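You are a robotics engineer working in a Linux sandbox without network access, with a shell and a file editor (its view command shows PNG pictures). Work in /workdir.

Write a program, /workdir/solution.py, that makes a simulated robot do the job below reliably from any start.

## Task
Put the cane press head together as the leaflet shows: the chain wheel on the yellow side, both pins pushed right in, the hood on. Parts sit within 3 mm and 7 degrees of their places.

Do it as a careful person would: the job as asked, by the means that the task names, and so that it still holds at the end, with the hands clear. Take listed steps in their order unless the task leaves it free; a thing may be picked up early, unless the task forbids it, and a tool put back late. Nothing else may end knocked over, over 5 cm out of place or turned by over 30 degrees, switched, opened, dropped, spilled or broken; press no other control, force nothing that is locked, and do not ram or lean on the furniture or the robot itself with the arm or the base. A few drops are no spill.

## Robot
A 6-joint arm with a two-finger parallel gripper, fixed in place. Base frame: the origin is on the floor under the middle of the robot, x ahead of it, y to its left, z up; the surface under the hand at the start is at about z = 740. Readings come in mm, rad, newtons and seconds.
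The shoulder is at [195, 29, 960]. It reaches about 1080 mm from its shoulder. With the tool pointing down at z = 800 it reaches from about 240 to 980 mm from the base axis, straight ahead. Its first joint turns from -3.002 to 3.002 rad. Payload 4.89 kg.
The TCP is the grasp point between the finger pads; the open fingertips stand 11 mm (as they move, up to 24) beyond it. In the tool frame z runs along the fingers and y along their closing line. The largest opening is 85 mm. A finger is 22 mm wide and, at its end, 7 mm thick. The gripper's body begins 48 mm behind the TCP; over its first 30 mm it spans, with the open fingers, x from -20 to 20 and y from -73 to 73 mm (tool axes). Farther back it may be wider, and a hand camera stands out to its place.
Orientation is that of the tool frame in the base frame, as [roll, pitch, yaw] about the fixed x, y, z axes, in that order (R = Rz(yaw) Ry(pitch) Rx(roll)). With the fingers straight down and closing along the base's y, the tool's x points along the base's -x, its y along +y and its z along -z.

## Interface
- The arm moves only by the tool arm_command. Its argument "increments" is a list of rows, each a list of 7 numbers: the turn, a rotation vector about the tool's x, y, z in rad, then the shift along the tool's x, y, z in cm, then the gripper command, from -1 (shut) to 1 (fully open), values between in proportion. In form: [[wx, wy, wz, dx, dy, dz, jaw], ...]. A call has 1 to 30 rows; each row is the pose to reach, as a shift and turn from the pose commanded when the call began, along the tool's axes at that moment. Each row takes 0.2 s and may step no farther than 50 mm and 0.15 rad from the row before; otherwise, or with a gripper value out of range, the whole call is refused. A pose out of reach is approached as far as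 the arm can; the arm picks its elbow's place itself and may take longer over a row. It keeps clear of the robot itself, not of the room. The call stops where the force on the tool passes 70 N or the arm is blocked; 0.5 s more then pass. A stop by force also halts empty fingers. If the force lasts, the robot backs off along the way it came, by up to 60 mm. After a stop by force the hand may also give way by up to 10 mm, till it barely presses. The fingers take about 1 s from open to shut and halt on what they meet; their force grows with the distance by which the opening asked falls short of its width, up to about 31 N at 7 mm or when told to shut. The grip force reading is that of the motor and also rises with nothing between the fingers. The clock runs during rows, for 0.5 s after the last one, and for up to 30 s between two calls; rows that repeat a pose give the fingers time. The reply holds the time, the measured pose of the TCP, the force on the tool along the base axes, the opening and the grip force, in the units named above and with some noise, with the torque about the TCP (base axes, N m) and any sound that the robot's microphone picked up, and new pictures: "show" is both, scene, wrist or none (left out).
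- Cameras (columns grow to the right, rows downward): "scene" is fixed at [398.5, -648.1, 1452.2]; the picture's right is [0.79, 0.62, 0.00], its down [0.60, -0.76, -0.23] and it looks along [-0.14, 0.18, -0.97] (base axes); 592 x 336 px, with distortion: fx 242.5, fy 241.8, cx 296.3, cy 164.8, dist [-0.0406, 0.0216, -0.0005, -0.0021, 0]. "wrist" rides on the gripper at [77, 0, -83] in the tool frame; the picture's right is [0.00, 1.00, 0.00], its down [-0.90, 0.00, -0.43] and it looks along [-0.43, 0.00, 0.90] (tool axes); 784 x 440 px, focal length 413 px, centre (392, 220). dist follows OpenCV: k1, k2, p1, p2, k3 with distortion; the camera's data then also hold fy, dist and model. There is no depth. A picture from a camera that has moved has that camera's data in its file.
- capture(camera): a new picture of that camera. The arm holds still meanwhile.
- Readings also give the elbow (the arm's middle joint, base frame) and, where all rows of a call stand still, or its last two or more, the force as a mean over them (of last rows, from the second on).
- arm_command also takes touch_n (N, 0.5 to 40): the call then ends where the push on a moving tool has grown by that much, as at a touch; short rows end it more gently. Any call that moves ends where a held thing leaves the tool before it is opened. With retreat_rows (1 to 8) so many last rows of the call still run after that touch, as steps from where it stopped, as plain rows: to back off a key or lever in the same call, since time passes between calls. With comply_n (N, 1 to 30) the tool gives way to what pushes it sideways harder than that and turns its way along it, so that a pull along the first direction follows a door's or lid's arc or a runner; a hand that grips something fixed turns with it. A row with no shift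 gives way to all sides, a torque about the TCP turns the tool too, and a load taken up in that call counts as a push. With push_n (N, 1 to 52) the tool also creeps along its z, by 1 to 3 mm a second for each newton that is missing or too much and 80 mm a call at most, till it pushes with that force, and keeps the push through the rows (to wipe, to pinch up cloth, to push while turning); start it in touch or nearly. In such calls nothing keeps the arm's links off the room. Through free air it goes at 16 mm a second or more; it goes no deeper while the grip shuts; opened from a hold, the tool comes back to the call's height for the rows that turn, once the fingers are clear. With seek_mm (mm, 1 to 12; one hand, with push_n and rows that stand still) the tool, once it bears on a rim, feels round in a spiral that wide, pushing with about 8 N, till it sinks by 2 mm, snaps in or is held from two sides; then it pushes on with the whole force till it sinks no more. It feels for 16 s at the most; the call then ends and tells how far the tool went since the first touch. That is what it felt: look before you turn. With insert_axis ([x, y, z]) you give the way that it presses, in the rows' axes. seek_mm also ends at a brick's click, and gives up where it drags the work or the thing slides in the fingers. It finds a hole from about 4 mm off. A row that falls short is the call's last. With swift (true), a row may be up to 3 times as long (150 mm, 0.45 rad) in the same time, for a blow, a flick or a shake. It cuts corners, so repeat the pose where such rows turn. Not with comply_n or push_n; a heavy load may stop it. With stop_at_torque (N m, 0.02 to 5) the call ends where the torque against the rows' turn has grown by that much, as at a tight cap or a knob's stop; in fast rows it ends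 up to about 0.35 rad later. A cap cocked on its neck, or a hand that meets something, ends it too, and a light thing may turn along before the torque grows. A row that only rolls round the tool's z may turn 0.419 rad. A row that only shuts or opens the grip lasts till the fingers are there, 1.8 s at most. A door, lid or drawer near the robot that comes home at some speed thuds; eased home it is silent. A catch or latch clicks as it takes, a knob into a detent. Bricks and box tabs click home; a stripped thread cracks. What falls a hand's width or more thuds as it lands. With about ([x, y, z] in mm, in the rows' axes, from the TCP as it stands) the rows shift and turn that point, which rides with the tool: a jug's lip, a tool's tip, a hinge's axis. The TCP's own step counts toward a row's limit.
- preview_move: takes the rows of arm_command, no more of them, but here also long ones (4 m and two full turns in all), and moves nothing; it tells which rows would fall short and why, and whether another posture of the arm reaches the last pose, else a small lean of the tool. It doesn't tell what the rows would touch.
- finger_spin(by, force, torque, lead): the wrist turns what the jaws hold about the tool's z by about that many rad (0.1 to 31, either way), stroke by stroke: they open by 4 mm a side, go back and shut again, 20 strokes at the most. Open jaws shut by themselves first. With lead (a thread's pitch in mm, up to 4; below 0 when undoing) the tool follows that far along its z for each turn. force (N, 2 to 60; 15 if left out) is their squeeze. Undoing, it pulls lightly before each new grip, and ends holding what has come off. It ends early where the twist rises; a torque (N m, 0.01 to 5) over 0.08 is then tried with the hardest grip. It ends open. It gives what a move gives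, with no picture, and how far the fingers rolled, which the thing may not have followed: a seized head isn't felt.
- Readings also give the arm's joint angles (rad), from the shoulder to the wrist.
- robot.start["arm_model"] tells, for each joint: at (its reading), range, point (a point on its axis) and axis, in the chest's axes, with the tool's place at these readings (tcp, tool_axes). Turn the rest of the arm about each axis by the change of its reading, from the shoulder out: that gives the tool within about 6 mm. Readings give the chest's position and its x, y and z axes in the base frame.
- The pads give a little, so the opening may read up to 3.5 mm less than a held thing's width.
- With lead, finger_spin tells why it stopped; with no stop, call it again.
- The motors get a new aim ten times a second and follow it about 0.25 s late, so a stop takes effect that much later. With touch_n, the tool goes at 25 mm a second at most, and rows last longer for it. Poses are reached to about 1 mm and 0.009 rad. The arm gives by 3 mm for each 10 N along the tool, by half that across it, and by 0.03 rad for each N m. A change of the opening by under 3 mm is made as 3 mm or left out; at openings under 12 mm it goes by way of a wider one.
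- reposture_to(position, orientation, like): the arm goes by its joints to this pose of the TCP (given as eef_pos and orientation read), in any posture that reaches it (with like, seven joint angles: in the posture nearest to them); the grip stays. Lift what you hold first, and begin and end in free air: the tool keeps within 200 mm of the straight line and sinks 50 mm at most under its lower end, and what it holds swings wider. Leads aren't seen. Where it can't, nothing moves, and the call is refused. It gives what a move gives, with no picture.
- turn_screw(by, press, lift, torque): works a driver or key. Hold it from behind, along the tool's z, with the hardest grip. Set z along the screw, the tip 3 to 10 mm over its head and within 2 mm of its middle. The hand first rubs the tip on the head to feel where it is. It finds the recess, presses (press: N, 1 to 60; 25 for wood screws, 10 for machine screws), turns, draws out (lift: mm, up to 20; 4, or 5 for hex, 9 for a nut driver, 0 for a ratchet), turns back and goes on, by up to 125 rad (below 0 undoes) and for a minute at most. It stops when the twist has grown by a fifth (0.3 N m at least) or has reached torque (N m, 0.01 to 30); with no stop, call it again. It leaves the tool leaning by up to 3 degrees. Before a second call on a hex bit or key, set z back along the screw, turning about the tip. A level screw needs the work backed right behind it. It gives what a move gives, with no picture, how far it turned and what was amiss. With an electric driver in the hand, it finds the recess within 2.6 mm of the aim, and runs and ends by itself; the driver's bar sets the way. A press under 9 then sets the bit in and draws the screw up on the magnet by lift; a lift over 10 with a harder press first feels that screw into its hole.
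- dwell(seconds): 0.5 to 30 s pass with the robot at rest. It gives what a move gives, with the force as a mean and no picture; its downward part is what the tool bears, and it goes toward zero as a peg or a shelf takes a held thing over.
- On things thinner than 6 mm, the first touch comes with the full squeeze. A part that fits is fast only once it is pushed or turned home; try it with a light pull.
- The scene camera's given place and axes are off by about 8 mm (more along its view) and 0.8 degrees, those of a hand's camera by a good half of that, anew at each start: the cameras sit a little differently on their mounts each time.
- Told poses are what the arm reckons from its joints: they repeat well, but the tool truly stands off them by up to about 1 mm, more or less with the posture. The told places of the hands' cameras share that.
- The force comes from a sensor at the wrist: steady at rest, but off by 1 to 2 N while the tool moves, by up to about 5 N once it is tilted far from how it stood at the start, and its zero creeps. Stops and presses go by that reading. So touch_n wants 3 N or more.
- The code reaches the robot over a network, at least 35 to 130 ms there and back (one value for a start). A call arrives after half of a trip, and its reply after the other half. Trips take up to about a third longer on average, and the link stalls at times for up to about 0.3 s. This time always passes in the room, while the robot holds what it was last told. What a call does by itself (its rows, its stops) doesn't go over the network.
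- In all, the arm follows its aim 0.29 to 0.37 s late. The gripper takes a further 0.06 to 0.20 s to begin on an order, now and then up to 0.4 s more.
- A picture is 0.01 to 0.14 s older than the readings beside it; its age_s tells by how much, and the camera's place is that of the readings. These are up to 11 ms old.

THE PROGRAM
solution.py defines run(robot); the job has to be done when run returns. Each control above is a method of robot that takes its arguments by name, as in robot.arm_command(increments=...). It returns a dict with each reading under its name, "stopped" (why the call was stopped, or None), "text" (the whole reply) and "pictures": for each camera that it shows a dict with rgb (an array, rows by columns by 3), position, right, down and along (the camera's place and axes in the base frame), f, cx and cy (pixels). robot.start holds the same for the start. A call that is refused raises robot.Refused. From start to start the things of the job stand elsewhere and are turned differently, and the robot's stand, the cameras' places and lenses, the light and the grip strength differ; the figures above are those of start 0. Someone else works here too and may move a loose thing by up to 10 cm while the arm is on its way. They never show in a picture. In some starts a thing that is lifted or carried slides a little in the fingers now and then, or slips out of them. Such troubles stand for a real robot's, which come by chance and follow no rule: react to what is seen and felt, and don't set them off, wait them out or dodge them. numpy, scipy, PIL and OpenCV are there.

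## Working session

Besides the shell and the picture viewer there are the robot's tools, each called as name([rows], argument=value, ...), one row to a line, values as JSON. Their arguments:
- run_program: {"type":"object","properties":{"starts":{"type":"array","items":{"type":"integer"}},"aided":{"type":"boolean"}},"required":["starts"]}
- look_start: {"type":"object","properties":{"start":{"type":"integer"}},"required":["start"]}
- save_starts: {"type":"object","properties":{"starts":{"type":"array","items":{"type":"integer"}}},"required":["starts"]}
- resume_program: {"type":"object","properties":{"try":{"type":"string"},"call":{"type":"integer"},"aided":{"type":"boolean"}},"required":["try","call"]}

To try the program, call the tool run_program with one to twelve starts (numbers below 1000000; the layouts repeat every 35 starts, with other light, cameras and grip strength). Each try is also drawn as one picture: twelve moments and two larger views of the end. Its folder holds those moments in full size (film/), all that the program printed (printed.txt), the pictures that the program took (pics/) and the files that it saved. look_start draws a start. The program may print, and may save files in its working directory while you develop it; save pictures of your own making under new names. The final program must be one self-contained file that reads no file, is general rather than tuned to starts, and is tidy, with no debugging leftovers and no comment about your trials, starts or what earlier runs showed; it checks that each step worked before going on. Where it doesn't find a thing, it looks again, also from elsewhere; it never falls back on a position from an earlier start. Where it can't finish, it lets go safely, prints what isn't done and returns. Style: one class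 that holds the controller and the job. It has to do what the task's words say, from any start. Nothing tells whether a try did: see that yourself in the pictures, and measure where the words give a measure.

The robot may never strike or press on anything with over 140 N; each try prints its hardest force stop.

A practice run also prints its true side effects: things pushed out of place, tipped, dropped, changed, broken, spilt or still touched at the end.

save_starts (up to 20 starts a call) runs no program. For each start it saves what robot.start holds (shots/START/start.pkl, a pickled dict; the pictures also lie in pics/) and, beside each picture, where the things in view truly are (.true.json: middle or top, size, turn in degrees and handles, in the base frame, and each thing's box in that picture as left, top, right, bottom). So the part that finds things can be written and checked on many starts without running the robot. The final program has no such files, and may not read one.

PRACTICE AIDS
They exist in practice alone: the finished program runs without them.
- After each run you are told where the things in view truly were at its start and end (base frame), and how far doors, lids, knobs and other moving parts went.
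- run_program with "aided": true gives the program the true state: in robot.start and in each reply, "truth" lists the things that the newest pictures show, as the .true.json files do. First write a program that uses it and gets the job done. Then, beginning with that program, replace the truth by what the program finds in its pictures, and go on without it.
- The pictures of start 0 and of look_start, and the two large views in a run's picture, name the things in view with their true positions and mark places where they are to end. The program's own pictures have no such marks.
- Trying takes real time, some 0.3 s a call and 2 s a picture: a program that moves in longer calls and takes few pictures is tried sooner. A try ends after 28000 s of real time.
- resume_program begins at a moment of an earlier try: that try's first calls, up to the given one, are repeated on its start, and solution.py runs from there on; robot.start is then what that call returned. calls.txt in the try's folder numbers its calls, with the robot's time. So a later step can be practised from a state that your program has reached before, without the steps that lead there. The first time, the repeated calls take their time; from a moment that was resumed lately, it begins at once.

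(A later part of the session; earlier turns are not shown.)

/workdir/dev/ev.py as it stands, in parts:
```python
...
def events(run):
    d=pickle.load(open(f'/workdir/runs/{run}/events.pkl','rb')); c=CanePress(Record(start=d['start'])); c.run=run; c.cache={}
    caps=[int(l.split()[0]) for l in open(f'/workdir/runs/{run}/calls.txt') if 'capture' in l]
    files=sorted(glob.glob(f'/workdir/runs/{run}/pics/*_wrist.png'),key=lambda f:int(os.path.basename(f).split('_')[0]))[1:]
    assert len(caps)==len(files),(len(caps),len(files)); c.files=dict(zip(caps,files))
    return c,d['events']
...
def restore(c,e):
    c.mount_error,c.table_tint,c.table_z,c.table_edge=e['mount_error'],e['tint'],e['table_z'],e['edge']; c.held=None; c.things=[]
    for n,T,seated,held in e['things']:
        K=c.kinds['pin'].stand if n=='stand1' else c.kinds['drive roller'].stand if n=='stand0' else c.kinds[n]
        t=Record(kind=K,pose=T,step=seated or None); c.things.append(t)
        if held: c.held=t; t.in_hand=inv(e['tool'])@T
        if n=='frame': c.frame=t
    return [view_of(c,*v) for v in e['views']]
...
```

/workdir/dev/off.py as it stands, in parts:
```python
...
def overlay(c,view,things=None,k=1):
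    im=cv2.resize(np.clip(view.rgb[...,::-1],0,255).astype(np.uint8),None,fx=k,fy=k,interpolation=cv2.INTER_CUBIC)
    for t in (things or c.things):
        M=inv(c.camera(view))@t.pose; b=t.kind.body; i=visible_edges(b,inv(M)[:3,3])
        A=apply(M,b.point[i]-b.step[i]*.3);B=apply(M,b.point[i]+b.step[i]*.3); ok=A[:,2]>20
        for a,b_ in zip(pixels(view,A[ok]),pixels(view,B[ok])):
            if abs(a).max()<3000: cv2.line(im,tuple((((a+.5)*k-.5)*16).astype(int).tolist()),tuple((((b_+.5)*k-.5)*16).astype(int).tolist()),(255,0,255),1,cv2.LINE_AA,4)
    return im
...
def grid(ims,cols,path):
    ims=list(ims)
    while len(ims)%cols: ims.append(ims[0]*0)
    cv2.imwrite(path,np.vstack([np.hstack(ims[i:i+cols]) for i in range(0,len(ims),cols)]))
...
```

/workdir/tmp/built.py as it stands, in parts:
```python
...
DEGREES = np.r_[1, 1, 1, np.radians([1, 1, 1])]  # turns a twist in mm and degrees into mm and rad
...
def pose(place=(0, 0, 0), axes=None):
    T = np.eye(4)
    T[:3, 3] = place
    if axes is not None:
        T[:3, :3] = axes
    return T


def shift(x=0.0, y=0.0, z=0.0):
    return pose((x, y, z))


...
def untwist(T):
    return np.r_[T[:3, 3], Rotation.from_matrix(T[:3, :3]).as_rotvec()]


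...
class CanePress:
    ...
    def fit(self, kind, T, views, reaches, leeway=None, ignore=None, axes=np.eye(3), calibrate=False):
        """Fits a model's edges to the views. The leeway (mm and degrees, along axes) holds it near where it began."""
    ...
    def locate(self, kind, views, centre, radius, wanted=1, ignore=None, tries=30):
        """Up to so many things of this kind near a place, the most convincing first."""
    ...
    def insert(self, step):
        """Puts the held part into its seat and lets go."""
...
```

```bash
cd /workdir; cat src/a_geometry.py src/c_pictures.py; ls runs/015_start19 | head -30; ls runs/015_start19/pics | head
```

```text
"""Assembles the cane press head in the leaflet's order.

Everything is measured with the hand camera: colour masks propose where a part lies, and the edges of
its model, fitted to several pictures, give its pose. Lengths are in mm; poses are 4 x 4 matrices.
"""
import itertools
from functools import lru_cache
from types import SimpleNamespace as Record

import cv2
import numpy as np
from scipy.spatial import ConvexHull, cKDTree
from scipy.spatial.transform import Rotation

X, Y, Z = np.eye(3)
DEGREES = np.r_[1, 1, 1, np.radians([1, 1, 1])]  # turns a twist in mm and degrees into mm and rad
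FIXTURE_SIZE = 200.0  # things with a longer diagonal stand level on the table
TABLE_GUESS = 740.0
TABLE_TINT = (-0.29, 0.15)  # log red/green and log blue/green of the table in white light
LINK_RADIUS = 60.0
TRAVEL_ROOM = 20.0
WORK_ROOM = 2.0
BACK_OFF = 45.0  # how far the hand stands back from a grip, along the fingers
LIFT = 30.0  # how far a part is lifted straight up
HOVER = 10.0  # how far from the mouth of its guides a part waits for the last look
RELEASE = 9.0  # how far the fingers open to let go
MOST_LEAN = 62.0
TOUCH = 6.0  # N
FAINT, DOUBTFUL, CONVINCING = 0.15, 0.25, 0.4  # merits of a fit
STILL_THERE, FRAME_SUPPORT, STILL_HELD, WELL_SEEN, CLEARLY_SEEN = 0.22, 0.3, 0.42, 0.52, 0.7  # shares of a model's edges that are found
FRAME_VIEWS = (330, 0, 75), (310, 35, 0), (290, -15, 0), (330, 0, -75)  # range, slant, roll
SURVEY_PLACES = (270, 110), (270, -120), (-20, -140), (-220, -120), (-400, -120), (-400, 110), (-220, 110), (-20, 110)
SURVEY_SHIFTS = (0, 0, 0), (90, -50, 30), (-90, 50, -30)  # each new survey looks from elsewhere
SLIDES = ([(x, z, 0) for x, z in ((0, 0), (0, 3), (0, 6), (0, 9), (3, 0), (-3, 0), (3, 3), (-3, 3), (6, 0), (-6, 0))]
          + [(0, 0, tilt) for tilt in (10, -10, 20, -20, 35, -35)])  # across, along and round the pads
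ASIDES = (0, 0), (0, 0), (0, 2), (0, -2), (2, 0), (-2, 0)
MOST_SETBACKS = 20


# ---------------------------------------------------------------------------------------------- poses

def unit(v):
    v = np.asarray(v, float)
    return v / np.maximum(np.linalg.norm(v, axis=-1, keepdims=True), 1e-12)


def pose(place=(0, 0, 0), axes=None):
    T = np.eye(4)
    T[:3, 3] = place
    if axes is not None:
        T[:3, :3] = axes
    return T


def shift(x=0.0, y=0.0, z=0.0):
    return pose((x, y, z))


def twist(v):
    """The pose made of a shift and a rotation vector."""
    return pose(v[:3], cv2.Rodrigues(np.array(v[3:], float))[0])


def untwist(T):
    return np.r_[T[:3, 3], Rotation.from_matrix(T[:3, :3]).as_rotvec()]


def turn(axis, degrees):
    return twist(np.r_[0, 0, 0, np.radians(degrees) * np.asarray(axis, float)])


def inv(T):
    return pose(-T[:3, :3].T @ T[:3, 3], T[:3, :3].T)


def apply(T, points):
    return np.asarray(points, float) @ T[:3, :3].T + T[:3, 3]


def moved(T, by):
    return pose(by) @ T


def nudged(T, v):
    """The pose shifted, and turned about its own place, along the base's axes."""
    return pose(T[:3, 3] + v[:3], twist(v)[:3, :3] @ T[:3, :3])


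def distinct(poses, kind, count, degrees):
    """The first so many poses that differ from each other in attitude."""
    kept, taken = [], np.zeros((1, 3, 3))
    for T in poses:
        if len(kept) < count and (taken * T[:3, :3]).sum((1, 2)).max() < 1 + 2 * np.cos(np.radians(degrees)):
            kept.append(T)
            taken = np.concatenate([taken, (T @ kind.symmetry)[:, :3, :3]])
    return kept


def gap(A, B):
    """Distance and angle (degrees) between two poses."""
    cosine = (np.trace(A[:3, :3].T @ B[:3, :3]) - 1) / 2
    return np.linalg.norm(A[:3, 3] - B[:3, 3]), np.degrees(np.arccos(np.clip(cosine, -1, 1)))


def lean(T):
    """Angle (degrees) between the tool's z and straight down."""
    return np.degrees(np.arccos(np.clip(-T[..., 2, 2], -1, 1)))


def tool_pose(place, closing, approach):
    return pose(place, np.c_[np.cross(closing, approach), closing, approach])


# --------------------------------------------------------------------------------------------- solids

def box(x0, x1, y0, y1, z0, z1):
    return np.array(list(itertools.product((x0, x1), (y0, y1), (z0, z1))), float)


def lathe(profile, n=20):
    """Corners of a round body about x, from (x, radius) pairs."""
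    a = (np.arange(n) + 0.5) * 2 * np.pi / n
    return np.vstack([np.c_[np.full(n, x), r * np.cos(a), r * np.sin(a)] for x, r in profile])


def plate(a, b, radius, z0, z1):
    """Corners of a level plate with half sides a and b and rounded corners."""
    t = np.linspace(0, np.pi / 2, 4)
    quarter = np.c_[a - radius * (1 - np.cos(t)), b - radius * (1 - np.sin(t))]
    return np.vstack([np.c_[quarter * (i, j), np.full(len(t), z)] for i in (1, -1) for j in (1, -1) for z in (z0, z1)])


def mirrored(piece, *axes):
    pieces = [piece]
    for axis in axes:
        pieces += [p * (1 - 2 * axis) for p in pieces]
    return pieces


def solid(pieces, spacing=None):
    """A union of convex pieces; with a spacing, also sample points on the edges that can be seen."""
    hulls = [ConvexHull(p) for p in pieces]
    planes = [h.equations[np.unique(h.equations.round(4) + 0.0, axis=0, return_index=True)[1]] for h in hulls]
    corners = np.vstack(pieces)
    body = Record(pieces=pieces, hulls=hulls, corners=corners, low=corners.min(0), high=corners.max(0),
                  planes=np.vstack(planes), first=np.cumsum([0] + [len(p) for p in planes[:-1]]))
    if spacing:
        sample_edges(body, spacing)
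    return body


def sample_edges(body, spacing):
    rows = []
    for hull in body.hulls:
        for face, others in enumerate(hull.neighbors):
            for k, other in enumerate(others):
                n1, n2 = hull.equations[face, :3], hull.equations[other, :3]
                if face < other and n1 @ n2 < 0.9999:
                    a, b = hull.points[np.delete(hull.simplices[face], k)]
                    n = max(1, round(np.linalg.norm(b - a) / spacing))
                    rows += [(a + (b - a) * (i + 0.5) / n, (b - a) / n, n1, n2) for i in range(n)]
    point, step, n1, n2 = np.array(rows).transpose(1, 0, 2)
    # How much of a small ring round an edge lies in the body tells a crease from a flush joint.
    t = (np.arange(48)[:, None] + 0.3) * np.pi / 24
    ring = point[:, None] + 0.05 * (np.cos(t) * n1[:, None] + np.sin(t) * np.cross(unit(step), n1)[:, None])
    filled = (distance(body, ring.reshape(-1, 3)) < 1e-6).reshape(len(point), -1).mean(1)
    crease = np.abs(filled - 0.5) > 0.1
    keep = (filled < 0.9) & (crease | ((n1 * n2).sum(1) > 0.8))
    keep &= np.isin(np.arange(len(point)), np.unique(point.round(2), axis=0, return_index=True)[1])
    body.point, body.step, body.n1, body.n2, body.crease = (v[keep] for v in (point, step, n1, n2, crease))


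def skin(body, spacing):
    """Points spread over the body's surface."""
    points = []
    for hull in body.hulls:
        for a, b, c in hull.points[hull.simplices]:
            n = int(max(np.linalg.norm([b - a, c - a, c - b], axis=1)) / spacing) + 1
            i, j = np.nonzero(np.add.outer(np.arange(n + 1), np.arange(n + 1)) <= n)
            points.append(a + np.outer(i / n, b - a) + np.outer(j / n, c - a))
    points = np.vstack([body.corners] + points)
    points = points[np.unique((points / spacing).round(), axis=0, return_index=True)[1]]
    return points[distance(body, points) > -1]


def distance(body, points):
    """A lower bound of each point's distance from the body; negative inside."""
    return np.maximum.reduceat(body.planes[:, :3] @ points.T + body.planes[:, 3:], body.first).min(0)


def hides(body, points, eye, grow):
    """Whether the body, grown by so much, stands between each point and the eye."""
    height = body.planes[:, :3] @ points.T + body.planes[:, 3:] - grow
    rate = body.planes[:, :3] @ (eye - points).T
    entering = rate < -1e-9
    t = -height / np.where(entering, rate, np.maximum(rate, 1e-9))
    enter = np.maximum.reduceat(np.where(entering, t, 0), body.first)
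    leave = np.minimum.reduceat(np.where(entering, 1, t), body.first)
    return (np.maximum(enter, 0) < np.minimum(leave, 1)).any(0)


def visible_edges(body, eye):
    """Indices of the edge samples that show from the eye."""
    ray = eye - body.point
    front1, front2 = (ray * body.n1).sum(1) > 0, (ray * body.n2).sum(1) > 0
    index = np.flatnonzero((body.crease & front1) | (front1 != front2))
    return index[~hides(body, body.point[index], eye, -0.08)]



# ------------------------------------------------------------------------------------------- pictures

def told_camera(picture):
    axes = np.c_[picture["right"], picture["down"], picture["along"]]
    return pose(picture["position"], Rotation.from_matrix(axes).as_matrix())


def pixels(view, points):
    return view.centre + view.f * points[..., :2] / np.maximum(points[..., 2:], 1.0)


def sample(image, uv):
    return cv2.remap(image, uv.astype(np.float32), None, cv2.INTER_LINEAR)


def outline(view, points):
    """The picture's polygon for a convex piece given in camera axes, in sixteenths of a pixel."""
    front = points[:, 2] > 10
    if not front.all():
        a, b = points[front][:, None], points[~front][None]
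        points = np.vstack([points[front], (a + (b - a) * (a[..., 2:] - 10) / (a[..., 2:] - b[..., 2:])).reshape(-1, 3)])
    return cv2.convexHull((16 * pixels(view, points)).astype(np.int32)) if len(points) else np.full((1, 1, 2), -99)


def draw(view, pieces, M, margin=0):
    """The mask of convex pieces that stand at M in camera axes."""
    mask = np.zeros(view.rgb.shape[:2], np.uint8)
    for piece in pieces:
        cv2.fillConvexPoly(mask, outline(view, apply(M, piece)).astype(np.int32), 1, shift=4)
    return cv2.dilate(mask, np.ones((2 * margin + 1,) * 2, np.uint8)) > 0


def sum_inside(image, polygon):
    low = np.maximum(polygon.min((0, 1)) // 16, 0)
    high = np.maximum(polygon.max((0, 1)) // 16 + 2, 0)
    crop = image[low[1]:high[1], low[0]:high[0]]
    if not crop.size:
        return 0.0
    mask = cv2.fillConvexPoly(np.zeros(crop.shape, np.uint8), (polygon - 16 * low).astype(np.int32), 1, shift=4)
    return cv2.mean(crop, mask)[0] * cv2.countNonZero(mask)


def colour_masks(rgb, table_tint):
    """How well each pixel matches each colour, from -1 to 1. The table serves as the colour reference."""
    log = np.log(cv2.GaussianBlur(rgb, (0, 0), 0.8) + 4)
    u = log[..., 0] - log[..., 1] - table_tint[0] + TABLE_TINT[0]
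    v = log[..., 2] - log[..., 1] - table_tint[1] + TABLE_TINT[1]
    on_table = np.hypot(u - TABLE_TINT[0], v - TABLE_TINT[1]) < 0.1
    light = log[..., 1] - (np.percentile(log[..., 1][on_table], 60) if on_table.mean() > 0.02 else 5.0)

    def every(*margins):
        return np.clip(np.minimum.reduce(margins), -1, 1).astype(np.float32)

    grey = every((u + 0.15) / 0.04, (0.12 - u) / 0.04, (v + 0.19 - 0.1 * np.clip(light, -0.4, 0.3)) / 0.04, (0.12 - v) / 0.04)
    olive = every((u + 0.2) / 0.05, (0.08 - u) / 0.04, (0.08 - v) / 0.05, (-0.5 - light) / 0.1)
    glare = np.minimum(every((rgb[..., 0] - 232) / 8, (-0.1 - v) / 0.04), 0)
    masks = dict(
        table=every((-0.16 - u) / 0.04, (v - 0.05) / 0.04),
        wood=every(u / 0.03, (0.42 - u) / 0.06, (-0.16 - v) / 0.04, (v + 0.75) / 0.1),
        green=every((-0.13 - u) / 0.06, (-0.1 - v) / 0.06),
        yellow=every(u / 0.06, (0.38 - u) / 0.06, (-0.65 - v) / 0.12),
        red=every((u - 0.42) / 0.1, (v + 0.55) / 0.1),
        paper=grey,
        pale=np.minimum(grey, np.clip((light + 0.55) / 0.15, -0.3, 1)),
        dark=np.maximum(every(grey, (-0.3 - light) / 0.12), every((-1.0 - light) / 0.2, (v + 0.5) / 0.1)),
        bronze=np.maximum.reduce([every((u - 0.1) / 0.05, (-0.47 + 0.1 * np.clip(light, -0.6, 0.4) - v) / 0.07),
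                                  np.minimum(olive, 0.2), glare]))
    return {colour: cv2.medianBlur(mask.astype(np.float32), 5) for colour, mask in masks.items()}


def find_edges(view, uv, normal, reach):
    """Offset along each normal to the best edge within reach (pixels), and how clear that edge is (0 to 1)."""
    s = np.arange(-reach - 1, reach + 1.01, 0.5)
    line = uv[:, None] + normal[:, None] * s[:, None]
    along = normal[:, None, ::-1] * (1, -1)
    profile = sum(sample(view.smooth, line + k * along) for k in (-1.2, 0, 1.2)) / 3
    slope = np.linalg.norm(profile[:, 2:] - profile[:, :-2], axis=2)
    before, here, after = slope[:, :-2], slope[:, 1:-1], slope[:, 2:]
    clear = np.clip((here - 1.2) / (0.07 * profile[:, 2:-2].mean(2) + 2), 0, 4) * ((here >= before) & (here >= after))
    k = np.arange(len(uv)), (np.sqrt(clear) * np.exp(-(s[2:-2] / reach) ** 2)).argmax(1)
    fraction = (before[k] - after[k]) / np.minimum(before[k] - 2 * here[k] + after[k], -1e-6)
    return s[2:-2][k[1]] + 0.25 * np.clip(fraction, -1, 1), np.minimum(clear[k], 1)
calls.txt
events.pkl
film
film.png
pics
printed.txt
solution.py
stops.txt
trace.txt
000_scene.json
000_scene.png
000_wrist.json
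000_wrist.png
002_wrist.json
002_wrist.png
005_wrist.json
005_wrist.png
007_wrist.json
007_wrist.png
```

```bash
cd /workdir; export OMP_NUM_THREADS=1 OPENBLAS_NUM_THREADS=1; cat dev/ev.py dev/trace.py; cat > tmp/n7.py <<'E'
import sys; sys.path.insert(0,'/workdir/dev')
from ev import *
c,E=events('015_start19')
e=[x for x in E if x['tag']=='fit' and x['kind']=='frame'][0]
V=restore(c,e)
t=Record(kind=c.kinds['frame'],pose=e['pose'])
grid([overlay(c,v,[t]) for v in V],2,'tmp/o.png')
E
python tmp/n7.py
```

```text
# replays logged events offline
from off import *
import json,glob
def events(run):
    d=pickle.load(open(f'/workdir/runs/{run}/events.pkl','rb')); c=CanePress(Record(start=d['start'])); c.run=run; c.cache={}
    caps=[int(l.split()[0]) for l in open(f'/workdir/runs/{run}/calls.txt') if 'capture' in l]
    files=sorted(glob.glob(f'/workdir/runs/{run}/pics/*_wrist.png'),key=lambda f:int(os.path.basename(f).split('_')[0]))[1:]
    assert len(caps)==len(files),(len(caps),len(files)); c.files=dict(zip(caps,files))
    return c,d['events']
def view_of(c,n,fingers):
    key=(n,fingers,tuple(c.table_tint))
    if key not in c.cache:
        p=json.load(open(c.files[n][:-3]+'json')); p['rgb']=cv2.imread(c.files[n])[...,::-1]
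        v=c.make_view(p); v.fingers=fingers; v.n=n; c.cache[key]=v
    return c.cache[key]
def restore(c,e):
    c.mount_error,c.table_tint,c.table_z,c.table_edge=e['mount_error'],e['tint'],e['table_z'],e['edge']; c.held=None; c.things=[]
    for n,T,seated,held in e['things']:
        K=c.kinds['pin'].stand if n=='stand1' else c.kinds['drive roller'].stand if n=='stand0' else c.kinds[n]
        t=Record(kind=K,pose=T,step=seated or None); c.things.append(t)
        if held: c.held=t; t.in_hand=inv(e['tool'])@T
        if n=='frame': c.frame=t
    return [view_of(c,*v) for v in e['views']]
def at(E,call,kind=None,k=0): return [e for e in E if e['call']==call and (kind is None or e['kind']==kind)][k]
def res(c,e,key='pose'): return Record(kind=c.kinds[e['kind']],pose=e[key])


# ======================================================================= development trace (not shipped)
import pickle as _pk, time as _tm
_L = open('trace.txt', 'w'); _T = open('stops.txt', 'w'); _KEYS = {'stopped', 'text', 'time', 'eef_pos', 'orientation', 'force', 'ft_torque', 'opening', 'finger_force', 'joint angles', 'elbow', 'chest position', 'chest axes', 'pictures', 'truth'}; _EV = []; _S = Record(calls=0, depth=0, truth=None, quiet=0)
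def _f(v, n=1): return '[' + ' '.join('%.*f' % (n, x) for x in np.ravel(v)) + ']'
def _tw(T): return _f(untwist(T) / DEGREES)
def _log(c, *a): print('%d %.0fs' % (_S.calls, c.reply['time']), ' ' * _S.depth, *a, file=_L, flush=True)
_NAMES = {'cane press frame': 'frame', 'juice pan': 'pan', 'locking pin': 'pin', 'roller hood': 'hood', 'cane press head leaflet': 'leaflet', 'cane bearing board': 'board', 'cane roller board': 'board'}
def _err(kind, T):
    L = [t for t in _S.truth or [] if _NAMES.get(t['name'], t['name']) == kind.name]
    if not L: return ''
    m = apply(T, (kind.body.low + kind.body.high) / 2); t = min(L, key=lambda t: np.linalg.norm(m - t['centre']))
    return 'err' + _f(_S.c.frame.pose[:3, :3].T @ (m - t['centre']) if _S.c.frame else m - t['centre'], 0) + ' tilt%s' % t['tilt']
def _snap(c, tag, views, **k):
    _EV.append(dict(tag=tag, call=_S.calls, views=[(v.n, v.fingers) for v in views], mount_error=c.mount_error, tint=c.table_tint, table_z=c.table_z, edge=c.table_edge,
                    things=[(t.kind.name if t.kind.name != 'stand' else 'stand%d' % (t.kind is c.kinds['pin'].stand), t.pose, bool(t.step), t is c.held) for t in c.things], truth=_S.truth, tool=c.measured(), **k))
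class _Robot:
    def __init__(s, r): s.r = r; s.start = r.start; s.Refused = r.Refused
    def __getattr__(s, name):
        def call(**k):
            out = getattr(s.r, name)(**k); _S.calls += 1
            if out.get('truth') and out.get('pictures'): _S.truth = out['truth']
            if out.get('stopped'): print(_S.calls, '      STOP', out['stopped'][:60], _f(out['force']), 'open', out['opening'], file=_L, flush=True); print(_S.calls, out['text'], file=_T, flush=True)
            extra = {k: out[k] for k in set(out) - _KEYS if not k.startswith(('joints allow', 'taken', 'mean force', 'stopped in'))}
            if extra: print(_S.calls, '      EXTRA', extra, file=_L, flush=True)
            return out
        return call
def _wrap(name, before=None, after=None, quiet=False):
    old = getattr(CanePress, name)
    def new(c, *a, **k):
        if before and not _S.quiet: before(c, *a, **k)
        _S.depth += 1; _S.quiet += quiet
        try: r = old(c, *a, **k)
        except RuntimeError as e:
            if not getattr(e, 'seen', 0): _log(c, 'RAISE', e); e.seen = 1
            raise
        finally: _S.depth -= 1; _S.quiet -= quiet
        if after and not _S.quiet: after(c, r, *a, **k)
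        return r
    setattr(CanePress, name, new)
_mv = CanePress.make_view
def _make_view(c, p):
    _S.c = c; v = _mv(c, p); v.n = _S.calls; return v
CanePress.make_view = _make_view
def _res(f): return '%s sup %.2f len %d' % (f.kind.name, f.support, f.length) + (' match %.2f merit %.2f' % (f.match, f.merit) if hasattr(f, 'merit') else '') + ' ' + _err(f.kind, f.pose)
def _at(c, T): return _f(apply(inv(c.frame.pose), T[:3, 3]), 0) + ' up' + _f(T[2, :3], 2) if c.frame else ''
def _fit(c, r, kind, T, views, *a, **k):
    if _S.where == 'measure_grip' and _EV[-1]['where'] == 'measure_grip' and _EV[-1]['call'] == _S.calls: return
    _log(c, 'fit', _res(r), 'moved', _tw(inv(T) @ r.pose)); _snap(c, 'fit', views, kind=kind.name, start=T, pose=r.pose, support=r.support, where=_S.where)
_wrap('fit', after=_fit)
def _ident(c, r, kind, sheets, place, *a, **k):
    _log(c, 'identify', r and _res(r) + _at(c, r.pose)); _snap(c, 'identify', [s[0] for s in sheets], kind=kind.name, start=pose(place), pose=r and r.pose, where=_S.where)
_wrap('identify', after=_ident, quiet=True)
_wrap('shake', after=lambda c, r, b, *a: _log(c, 'shake %.2f -> %.2f' % (b.support, r.support), _tw(inv(b.pose) @ r.pose)), quiet=True)
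def _loc(c, r, kind, views, *a, **k):
    _log(c, 'locate', kind.name, ' | '.join('%.2f %s' % (f.merit, _at(c, f.pose)) for f in r)); _snap(c, 'locate', views, kind=kind.name, poses=[f.pose for f in r], where=_S.where)
_wrap('locate', after=_loc, quiet=True)
_S.where = ''
def _where(n):
    def b(c, *a, **k): _S.where = n; _log(c, n, *[x.name for x in a if hasattr(x, 'way')], 'cpu %d' % _tm.process_time() if n in ('do', 'survey') else '')
    return b
for _n in 'survey find_frame calibrate inspect pick measure_grip track_frame put_down insert view_seat do back_off reseat check withdraw'.split():
    if hasattr(CanePress, _n): _wrap(_n, before=_where(_n))
_wrap('plan_direct', after=lambda c, r, t, s, p: _log(c, 'direct', r and 'cost %.1f lean %d/%d short %d open %d w %d' % (r.cost, lean(r.pick.tool), lean(r.seat @ r.pick.grip.pose), r.short, r.pick.opening, r.pick.grip.width)))
_wrap('plan_rest', after=lambda c, r, t, p: _log(c, 'rest', r and 'cost %.1f lean %d/%d' % (r.pick.cost, lean(r.pick.tool), lean(r.rest @ r.pick.grip.pose)) + _at(c, r.rest)))
_wrap('creep', after=lambda c, r, T, *a, **k: _log(c, 'creep', r, 'left', _f(c.frame.pose[:3, :3].T @ (c.measured() - T)[:3, 3]), 'F', _f(c.frame.pose[:3, :3].T @ np.array(c.reply['force']))))
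_wrap('set_fingers', after=lambda c, r, o: _log(c, 'fingers %.0f -> %.1f' % (o, c.reply['opening']), 'F', _f(np.array(c.reply['force']))))
_wrap('let_go', before=lambda c: _log(c, 'let go F', _f(c.frame.pose[:3, :3].T @ np.array(c.reply['force'])), 'at', _f(apply(inv(c.frame.pose), c.held.pose[:3, 3]))))
_wrap('view_seat', after=lambda c, r, s: _log(c, 'seat', r is not None and _tw(inv(c.frame.pose @ s.part.seat) @ r)))
_wrap('measure_grip', after=lambda c, r, v: _log(c, 'in hand', _tw(c.held.in_hand @ c.held.grip.pose), 'by origin', _f((c.held.in_hand - inv(c.held.grip.pose))[:3, 3]), _err(c.held.kind, c.held.pose)))
_run = run
def run(robot):
    try: _run(_Robot(robot))
    finally:
        print('cpu %d calls %d' % (_tm.process_time(), _S.calls)); _pk.dump(dict(start=robot.start, events=_EV), open('events.pkl', 'wb'))
```

View /workdir/tmp/o.png

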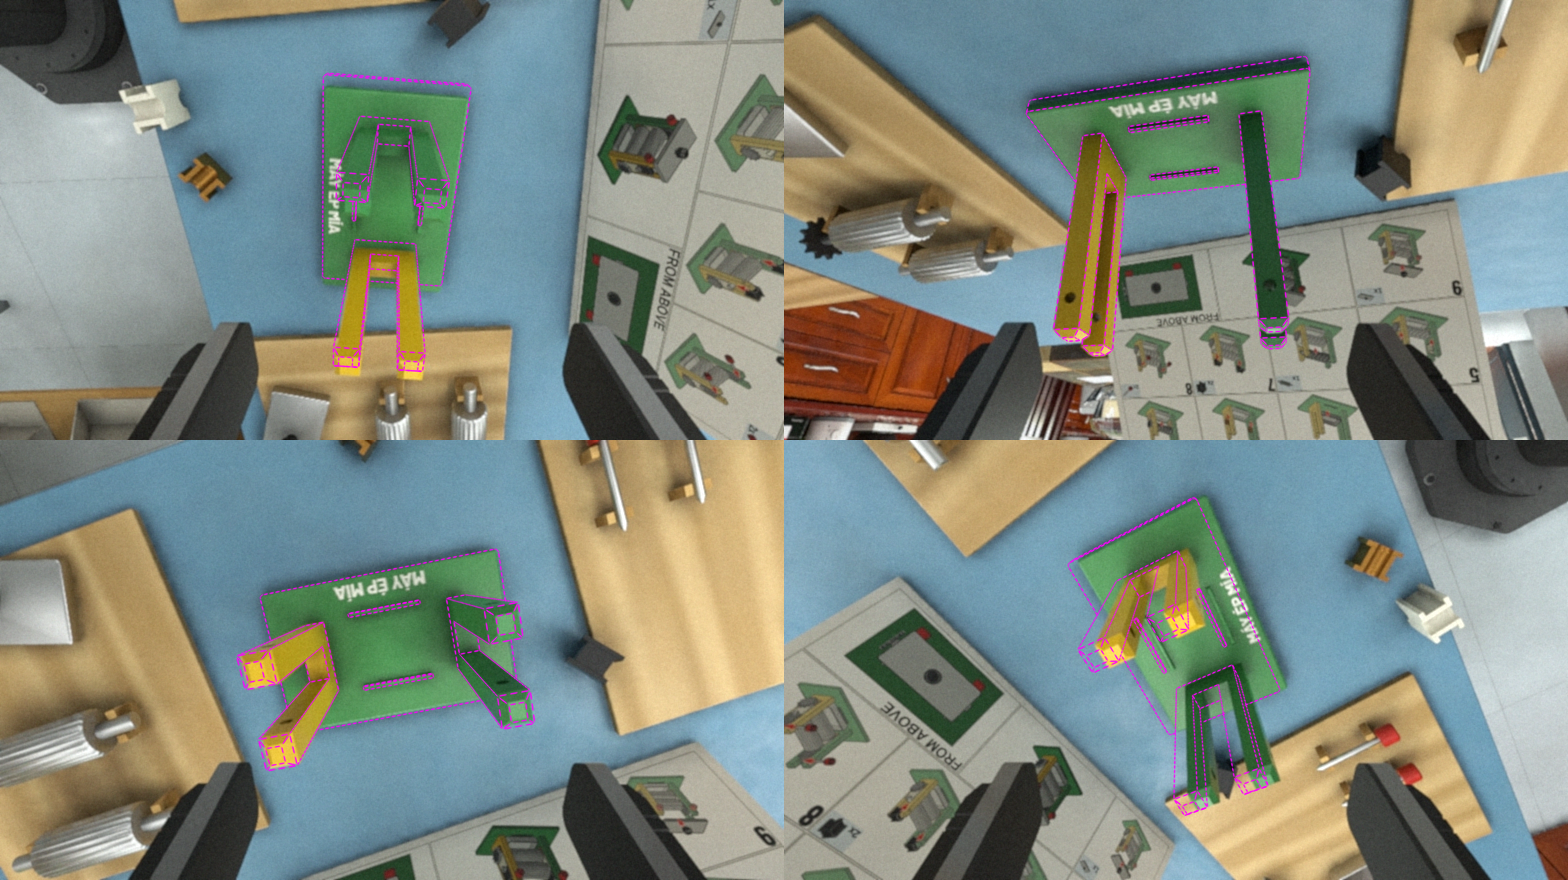

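```bash
cd /workdir; export OMP_NUM_THREADS=1 OPENBLAS_NUM_THREADS=1; cat > tmp/n8.py <<'E'
import sys; sys.path.insert(0,'/workdir/dev')
from ev import *
np.set_printoptions(precision=2,suppress=True,linewidth=200)
for r in sorted(glob.glob('runs/01[2-5]*/events.pkl')):
    c,E=events(r.split('/')[1])
    print(r.split('/')[1], untwist(E[-1]['mount_error'])/DEGREES, c.robot.start['pictures']['wrist']['f'])
c,E=events('015_start19')
e=[x for x in E if x['tag']=='fit' and x['kind']=='frame'][0]
V=restore(c,e); K=c.kinds['frame']; F=e['start']; c.things=[]
for dx,dy in itertools.product((0,8,-8),repeat=2):
    c.mount_error=shift(dx,dy); t=time.time()
    f=c.locate(K,V,F[:3,3],100)
    if not f: print(dx,dy,'none'); continue
    g=c.fit(K,f[0].pose,V,(12,8,6,4,3,2,2,1.5,1.5),(30,30,10,.01,.01,10),calibrate=True)
    print(dx,dy,'%.2f %.2f'%(f[0].merit,g.support),untwist(c.mount_error)/DEGREES,g.pose[:3,3],'%.1fs'%(time.time()-t))
E
python tmp/n8.py
```

```text
012_start1 [-0.37 -1.99  1.43  0.01 -0.22 -0.16] 413.1
012_start10 [ 1.96 -0.87  7.47  0.34  0.06 -0.28] 413.1
012_start3 [ 0.12 -4.9   4.19  0.3   0.16  0.04] 413.1
012_start5 [ 2.5   2.88 -0.44  0.26  0.26 -0.14] 413.1
012_start6 [-8.76  3.69  5.31  0.07 -0.1  -0.7 ] 413.1
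012_start7 [ 2.7  -1.8  -0.82 -0.17 -0.09  0.18] 413.1
012_start8 [ 3.46 -1.39 -4.26  0.27 -0.29  0.53] 413.1
012_start9 [-1.11 -3.99  5.21 -0.    0.31 -0.44] 413.1
013_start10 [ 1.9  -0.94  7.57  0.33  0.06 -0.27] 413.1
013_start11 [-3.73 -1.61  6.01 -0.62 -0.18  0.72] 413.1
013_start12 [ -6.3    0.67 -10.67  -0.23  -0.03  -0.35] 413.1
013_start13 [ 0.27  3.34 -6.24 -0.02  0.23 -0.37] 413.1
013_start2 [ 4.98  0.09 -2.9   0.59 -0.23  0.36] 413.1
013_start3 [ 0.43 -5.    3.84  0.27  0.12  0.06] 413.1
013_start5 [ 2.43  2.83 -0.5   0.24  0.28 -0.15] 413.1
013_start7 [ 2.82 -1.78 -0.83 -0.12 -0.11  0.16] 413.1
014_start14 [ 3.08 -0.87 -2.29 -0.2  -0.21  0.35] 413.1
014_start15 [ 5.45 -5.1   2.41  0.23  0.16  0.3 ] 413.1
015_start16 [ 4.24  1.65  2.8   0.2  -0.21  0.18] 413.1
015_start17 [-3.58  1.52  2.17  0.15 -0.15 -0.38] 413.1
015_start18 [  0.3    2.75 -11.25   0.16  -0.37   0.16] 413.1
015_start19 [0. 0. 0. 0. 0. 0.] 413.1
015_start20 [-3.27 -0.52  8.56  0.25 -0.03  0.37] 413.1
015_start21 [-1.75 -4.87  2.04  0.33 -0.04 -0.58] 413.1
015_start22 [-0.35 -0.49 -2.55  0.11 -0.11  0.32] 413.1
015_start23 [-3.66 -1.67 -4.56 -0.07  0.15 -0.19] 413.1
015_start24 [ 0.25 -0.18 -9.54 -0.04 -0.18  0.01] 413.1
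015_start25 [ 0.03 -0.56 -2.32  0.17  0.37  0.32] 413.1
0 0 0.22 0.35 [ 3.64 -0.29  7.29  0.39 -0.8   0.24] [ 766.09 -224.49  742.12] 2.0s
0 8 none
0 -8 0.25 0.61 [-4.08 -4.52  5.18  0.48 -0.47  0.04] [ 759.72 -228.81  739.57] 1.8s
8 0 none
8 8 none
8 -8 0.18 0.36 [11.21 -6.33  4.18  0.5  -0.27 -0.08] [ 762.7  -212.57  738.56] 1.9s
-8 0 0.28 0.61 [-4.07 -4.53  5.17  0.48 -0.47  0.05] [ 759.73 -228.81  739.58] 1.8s
-8 8 none
-8 -8 0.36 0.62 [-4.09 -4.53  5.15  0.48 -0.46  0.04] [ 759.73 -228.81  739.6 ] 1.8s
```

```bash
cd /workdir; for f in runs/01[2-5]*/trace.txt; do echo -n "$(echo $f | cut -d/ -f2) "; grep -A1 ' calibrate' $f | grep 'fit frame' | head -8 | awk '{printf "%s ", $6}'; echo; done; cat src/h_job.py
```

```text
012_start1 0.69 0.63 
012_start10 0.63 0.62 
012_start3 0.65 0.61 
012_start5 0.57 0.58 
012_start6 0.67 0.63 
012_start7 0.67 0.64 
012_start8 0.65 0.61 
012_start9 0.69 0.64 0.66 0.61 0.67 0.63 
013_start10 0.62 0.62 
013_start11 0.60 0.56 0.29 0.28 0.30 0.30 0.30 0.30 
013_start12 0.71 0.64 
013_start13 0.61 0.58 0.27 0.27 0.27 0.29 0.29 0.29 
013_start2 0.65 0.59 0.63 0.61 
013_start3 0.64 0.61 0.66 0.62 0.37 0.35 0.35 0.35 
013_start5 0.69 0.62 0.34 0.35 0.33 0.33 0.33 0.35 
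013_start7 0.68 0.65 0.69 0.65 0.67 0.63 0.68 0.63 
014_start14 0.70 0.65 0.69 0.67 
014_start15 0.72 0.66 
015_start16 0.74 0.70 0.71 0.68 0.74 0.69 0.74 0.67 
015_start17 0.69 0.65 
015_start18 0.74 0.67 0.72 0.69 0.73 0.67 0.75 0.67 
015_start19 0.34 0.31 0.32 0.31 0.35 0.35 0.35 0.31 
015_start20 0.68 0.59 0.65 0.59 
015_start21 0.66 0.62 0.69 0.65 
015_start22 0.71 0.66 
015_start23 0.67 0.61 0.67 0.65 
015_start24 0.72 0.65 
015_start25 0.66 0.60 

    # -------------------------------------------------------------------------------------- handling

    def lift_at(self, kind, P):
        """How far a part rises straight up from a pose: right out of the frame, if it lies between the posts."""
        points = apply(inv(self.frame.pose) @ P, kind.skin)
        inside = (np.abs(points[:, :2]) < (CHEEK + 10, POST_FACE)).all(1).any()
        return max(LIFT, (POST_TOP + HOVER - points[:, 2].min()) * inside)

    def pick(self, thing, pick):
        """Takes a part with the planned grip, after a last look, and lifts it."""
        self.opening = pick.opening
        self.travel(pick.tool @ shift(z=-BACK_OFF))
        seen = self.fit(thing.kind, thing.pose, [self.look()], (8, 5, 3, 2, 1.5), (3, 3, 0.15, 0.2, 0.2, 3), thing)
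        if seen.support < STILL_THERE or gap(seen.pose, thing.pose)[0] > 4:
            raise RuntimeError(f"the {thing.kind.name} has been moved")
        thing.pose, thing.home, thing.grip = seen.pose, seen.pose, pick.grip
        self.line(thing.pose @ thing.grip.pose @ shift(z=-BACK_OFF))
        self.grasp(thing)
        self.way_out = moved(self.aim, self.lift_at(thing.kind, thing.pose) * Z)
        self.leave()

    def grasp(self, thing):
        """Moves the open hand straight in to the part's grip, and shuts it."""
        opening, self.way_out = self.opening, self.aim
        if not self.creep(thing.pose @ thing.grip.pose, TOUCH, slow_end=4):
            raise RuntimeError(f"something is in the way of the {thing.kind.name}")
        self.set_fingers(0)
        if not -5 < self.reply["opening"] - thing.grip.width < 2.5:
            self.set_fingers(opening)
            raise RuntimeError(f"the grip on the {thing.kind.name} failed")
        self.held, thing.in_hand, thing.step = thing, inv(thing.grip.pose), None

    def leave(self):
        """Comes out of a tight place the way that was noted on going in."""
        if self.way_out is not None:
            self.line(self.way_out, 15)
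            self.way_out = None

    def let_go(self):
        thing, self.held = self.held, None
        self.set_fingers(max(thing.grip.width + RELEASE, 13))

    def measure_grip(self, view):
        """Measures how the part sits in the fingers: it may have slid, or turned about the closing line."""
        thing, tool, fits = self.held, self.measured(), []
        leeway = 1, 0.7, 0.7, 0.3, 1.5, 0.3
        for x, z, tilt in SLIDES:
            start = tool @ shift(x, 0, z) @ turn(Y, tilt) @ thing.in_hand
            fits.append(self.fit(thing.kind, start, [view], (9, 6, 4, 3, 2, 1.5), leeway, thing, tool[:3, :3]))
            fits[-1].merit = fits[-1].support - 0.004 * (abs(x) + z) - 0.002 * abs(tilt)
            if fits[-1].merit > CLEARLY_SEEN:
                fits = fits[-1:]
                break
        best = max((self.shake(found, [view], (2.5, 1.5, 2.5, 0, 5, 0), leeway, thing, tool[:3, :3])
                    for found in sorted(fits, key=lambda found: -found.merit)[:2]), key=lambda found: found.support)
        if best.support < STILL_HELD:
            raise RuntimeError(f"the {thing.kind.name} has shifted in the fingers")
        thing.pose, thing.in_hand = best.pose, inv(tool) @ best.pose

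    def put_down(self, P):
        """Sets the held part down at a pose, by touch, with the hand turned as it was when it took the part."""
        thing = self.held
        T = P @ thing.grip.pose
        sag = apply(P, thing.kind.body.corners)[:, 2].min() - apply(T @ thing.in_hand, thing.kind.body.corners)[:, 2].min()
        self.travel(moved(T, (self.lift_at(thing.kind, P) + max(0, sag)) * Z))
        self.way_out = self.aim
        self.creep(moved(T, -5 * Z), TOUCH, slow_end=15)
        self.let_go()
        self.way_out = self.aim @ shift(z=-BACK_OFF)
        self.leave()

    def fetch(self, thing, step):
        """Takes a part in a grip with which it can go in, turning it over on the way if need be. False if it can't."""
        for moves in range(5):
            self.inspect(thing)
            picks = self.grips_in_reach(thing.kind, thing.pose)
            plan = self.plan_direct(thing, step, picks)
            easy = plan and (plan.cost - plan.short / 25 < 4 or moves > 1)
            detour = None if easy else self.plan_rest(thing, picks)
            if not (plan or detour):
                break
            self.pick(thing, (detour or plan).pick)
            if not detour:
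                thing.seat = plan.seat
                return True
            self.put_down(detour.rest)
        return False

    def track_frame(self, views):
        """Measures the frame again from close by. Returns whether it still stands where it did."""
        found = self.fit(self.frame.kind, self.frame.pose, views, (9, 6, 4, 3, 2, 1.5), (5, 5, 0.3, 0.01, 0.01, 2), self.frame)
        if found.support > FRAME_SUPPORT:
            self.set_frame(found.pose)
        return found.support > FRAME_SUPPORT

    def aim_at_seat(self, step):
        """The tool pose, in the frame's axes, that seats the held part, and how far short of it to let go.

        A part that has turned a little in the fingers is carried in as it is, if the hand has no room to set it true.
        """
        thing, aims = self.held, []
        true = thing.seat @ inv(thing.in_hand)
        planned = pose(thing.seat[:3, 3], (thing.seat @ thing.grip.pose)[:3, :3]) @ pose(-thing.in_hand[:3, 3])
        for T, cost in [(true, 0), (planned, 1.5)][:2 if step.way[2] and gap(true, planned)[1] < 5 else 1]:
            option = self.seat_option(thing, step, self.frame.pose @ T, thing.grip.width, 0.5)
            aims += [(cost + option.cost, T, option.short)] if option else []
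        if not aims:
            raise RuntimeError(f"the {step.name} sits askew in the fingers")
        return min(aims, key=lambda aim: aim[0])[1:]

    def push_in(self, step, T, short=0.0, slow_start=0.0):
        """Carries the held part along its guides to the tool pose T, or short of it, and lets go. False if it sticks."""
        thing, level, way = self.held, not step.way[2], self.frame.pose[:3, :3] @ step.way
        self.creep(moved(T, way * -(short or -4)), TOUCH * (2 if level else 1.3), slow_start, 0 if short else 10)
        arrived = (T - self.measured())[:3, 3] @ way < short + 2.5
        if arrived:
            if level:
                self.follow([moved(self.aim, way * press) for press in (1.5, 3, 3)])
            self.let_go()
            thing.step, thing.pose = step, self.frame.pose @ thing.seat
        self.leave()
        return arrived

    def insert(self, step):
        """Puts the held part into its seat and lets go."""
        thing, level = self.held, not step.way[2]
        run_in, seated = self.run_in(thing.kind, step), thing.seat @ thing.grip.pose

        def tool(back, aside=(0, 0, 0)):
            return self.frame.pose @ pose(aside - step.way * back) @ seated

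        for across, further in ASIDES:
            aside = across * X + further * np.cross(step.way, X)
            self.travel(tool(-45, 58 * Z) if level else tool(run_in + HOVER))
            view = self.look()
            if not self.track_frame([view]):
                self.find_frame()
                continue
            self.measure_grip(view)
            seated, short = self.aim_at_seat(step)
            if level:
                self.line(tool(run_in + HOVER, 58 * Z))
                self.line(tool(run_in + HOVER, aside), 20)
            self.line(tool(run_in, aside))
            self.way_out = tool(run_in + HOVER, aside)
            if self.push_in(step, tool(0, aside), short, 18):
                return
        raise RuntimeError(f"the {step.name} doesn't go in")

    def reseat(self, step, P):
        """Takes the step's part where it lies, at P near its seat, in the grip that brought it, and sets it right."""
        thing, way = step.part, self.frame.pose[:3, :3] @ step.way
        T, seated = P @ thing.grip.pose, self.frame.pose @ thing.seat @ thing.grip.pose
        proud = (seated - T)[:3, 3] @ way
        self.opening = max(thing.grip.width + RELEASE, 13)
        if self.hand_room(T, self.opening, thing) < 0.5:
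            raise RuntimeError(f"the {step.name} is stuck out of reach")
        self.travel(moved(T, -way * (self.run_in(thing.kind, step) + HOVER - proud)))
        thing.pose = P
        self.grasp(thing)
        self.line(moved(T, -2 * way))
        self.line(moved(seated, -way * (max(proud, 0) + 2)), 1)
        if not self.push_in(step, seated, self.aim_at_seat(step)[1]):
            self.insert(step)

    # ------------------------------------------------------------------------------------------- job

    def view_seat(self, step):
        """Looks at a step's seat from both sides. Returns the pose of the part that shows in its guides, or None."""
        thing, place, views = step.part, apply(self.frame.pose, step.seat[:3, 3]), []
        for slant, roll in ((12, 50), (12, -50), (30, 0), (-10, 0)):
            views += self.look_at(place, 270, slant, roll) if len(views) < 2 else []
        self.track_frame(views)
        sheets, leeway, best = self.sheets(thing.kind, views, thing), (2, 2, 3, 3, 3, 3), None
        for back in np.arange(0, self.run_in(thing.kind, step), 5):
            start = self.frame.pose @ pose(-back * step.way) @ thing.seat
            found = self.fit(thing.kind, start, views, (6, 4, 3, 2, 1.5), leeway, thing)
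            if not back:
                found = self.shake(found, views, (2, 2, 0, 0, 0, 0), leeway, thing, start[:3, :3])
            found.merit = found.support + 0.15 * self.colour_match(thing.kind, found.pose, sheets)
            if found.merit > max(WELL_SEEN + 0.05 * bool(back), best.merit + 0.05 if best else 0):
                best = found
            if best and best.merit > CLEARLY_SEEN:
                break
        return best and best.pose

    def check(self, step):
        """Sees whether the step's part sits in its seat, sets it right if need be, and notes the step as done."""
        thing = step.part
        for limit in (thing.kind.snug, thing.kind.snug, 2.4, 2.8):
            P = self.view_seat(step)
            self.forget(thing)
            if P is None:
                break
            thing.step, thing.pose = step, self.frame.pose @ thing.seat
            self.things.append(thing)
            off, degrees = gap(thing.pose, P)
            if off < limit and degrees < 5:
                step.done = True
                break
            self.reseat(step, P)
        return step.done

    def do(self, step):
        loose = [thing for thing in self.things if thing.kind.name == step.name and not thing.step]
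        one_missing = sum(thing.merit > CONVINCING for thing in loose) < self.wanted(step.name)
        if step.part and one_missing and self.check(step):
            return
        for thing in loose:
            if self.fetch(thing, step):
                step.part = thing
                self.insert(step)
                if self.check(step):
                    return
                raise RuntimeError(f"the {step.name} isn't in its seat")
        raise RuntimeError(f"no {step.name} is to be had")

    def back_off(self):
        """Gets clear after a setback, and puts back what the hand holds."""
        self.leave()
        if self.held:
            self.put_down(self.held.home)

    def withdraw(self):
        """Sets down what the hand still holds, on whatever lies below it, and lifts the hand clear."""
        if self.held:
            self.creep(moved(self.aim, Z * (self.table_z - self.aim[2, 3])), TOUCH)
            self.let_go()
        self.line(self.raised(self.aim, 330))

    def work(self):
        self.back_off()
        self.survey()
        for step in self.steps:
            if not step.done:
                self.do(step)

    def succeeds(self, action):
        try:
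            action()
        except (RuntimeError, self.robot.Refused) as setback:
            print(f"Setback: {setback}.")
            return False
        return True

    def assemble(self):
        if not any(self.succeeds(self.work) for _ in range(MOST_SETBACKS)):
            self.succeeds(self.back_off)
        if not self.succeeds(self.withdraw):
            self.succeeds(self.withdraw)
        missing = [step.name for step in self.steps if not step.done]
        print(f"Not done: {', '.join(missing)}." if missing else "The press head is assembled.")


def run(robot):
    CanePress(robot).assemble()
```

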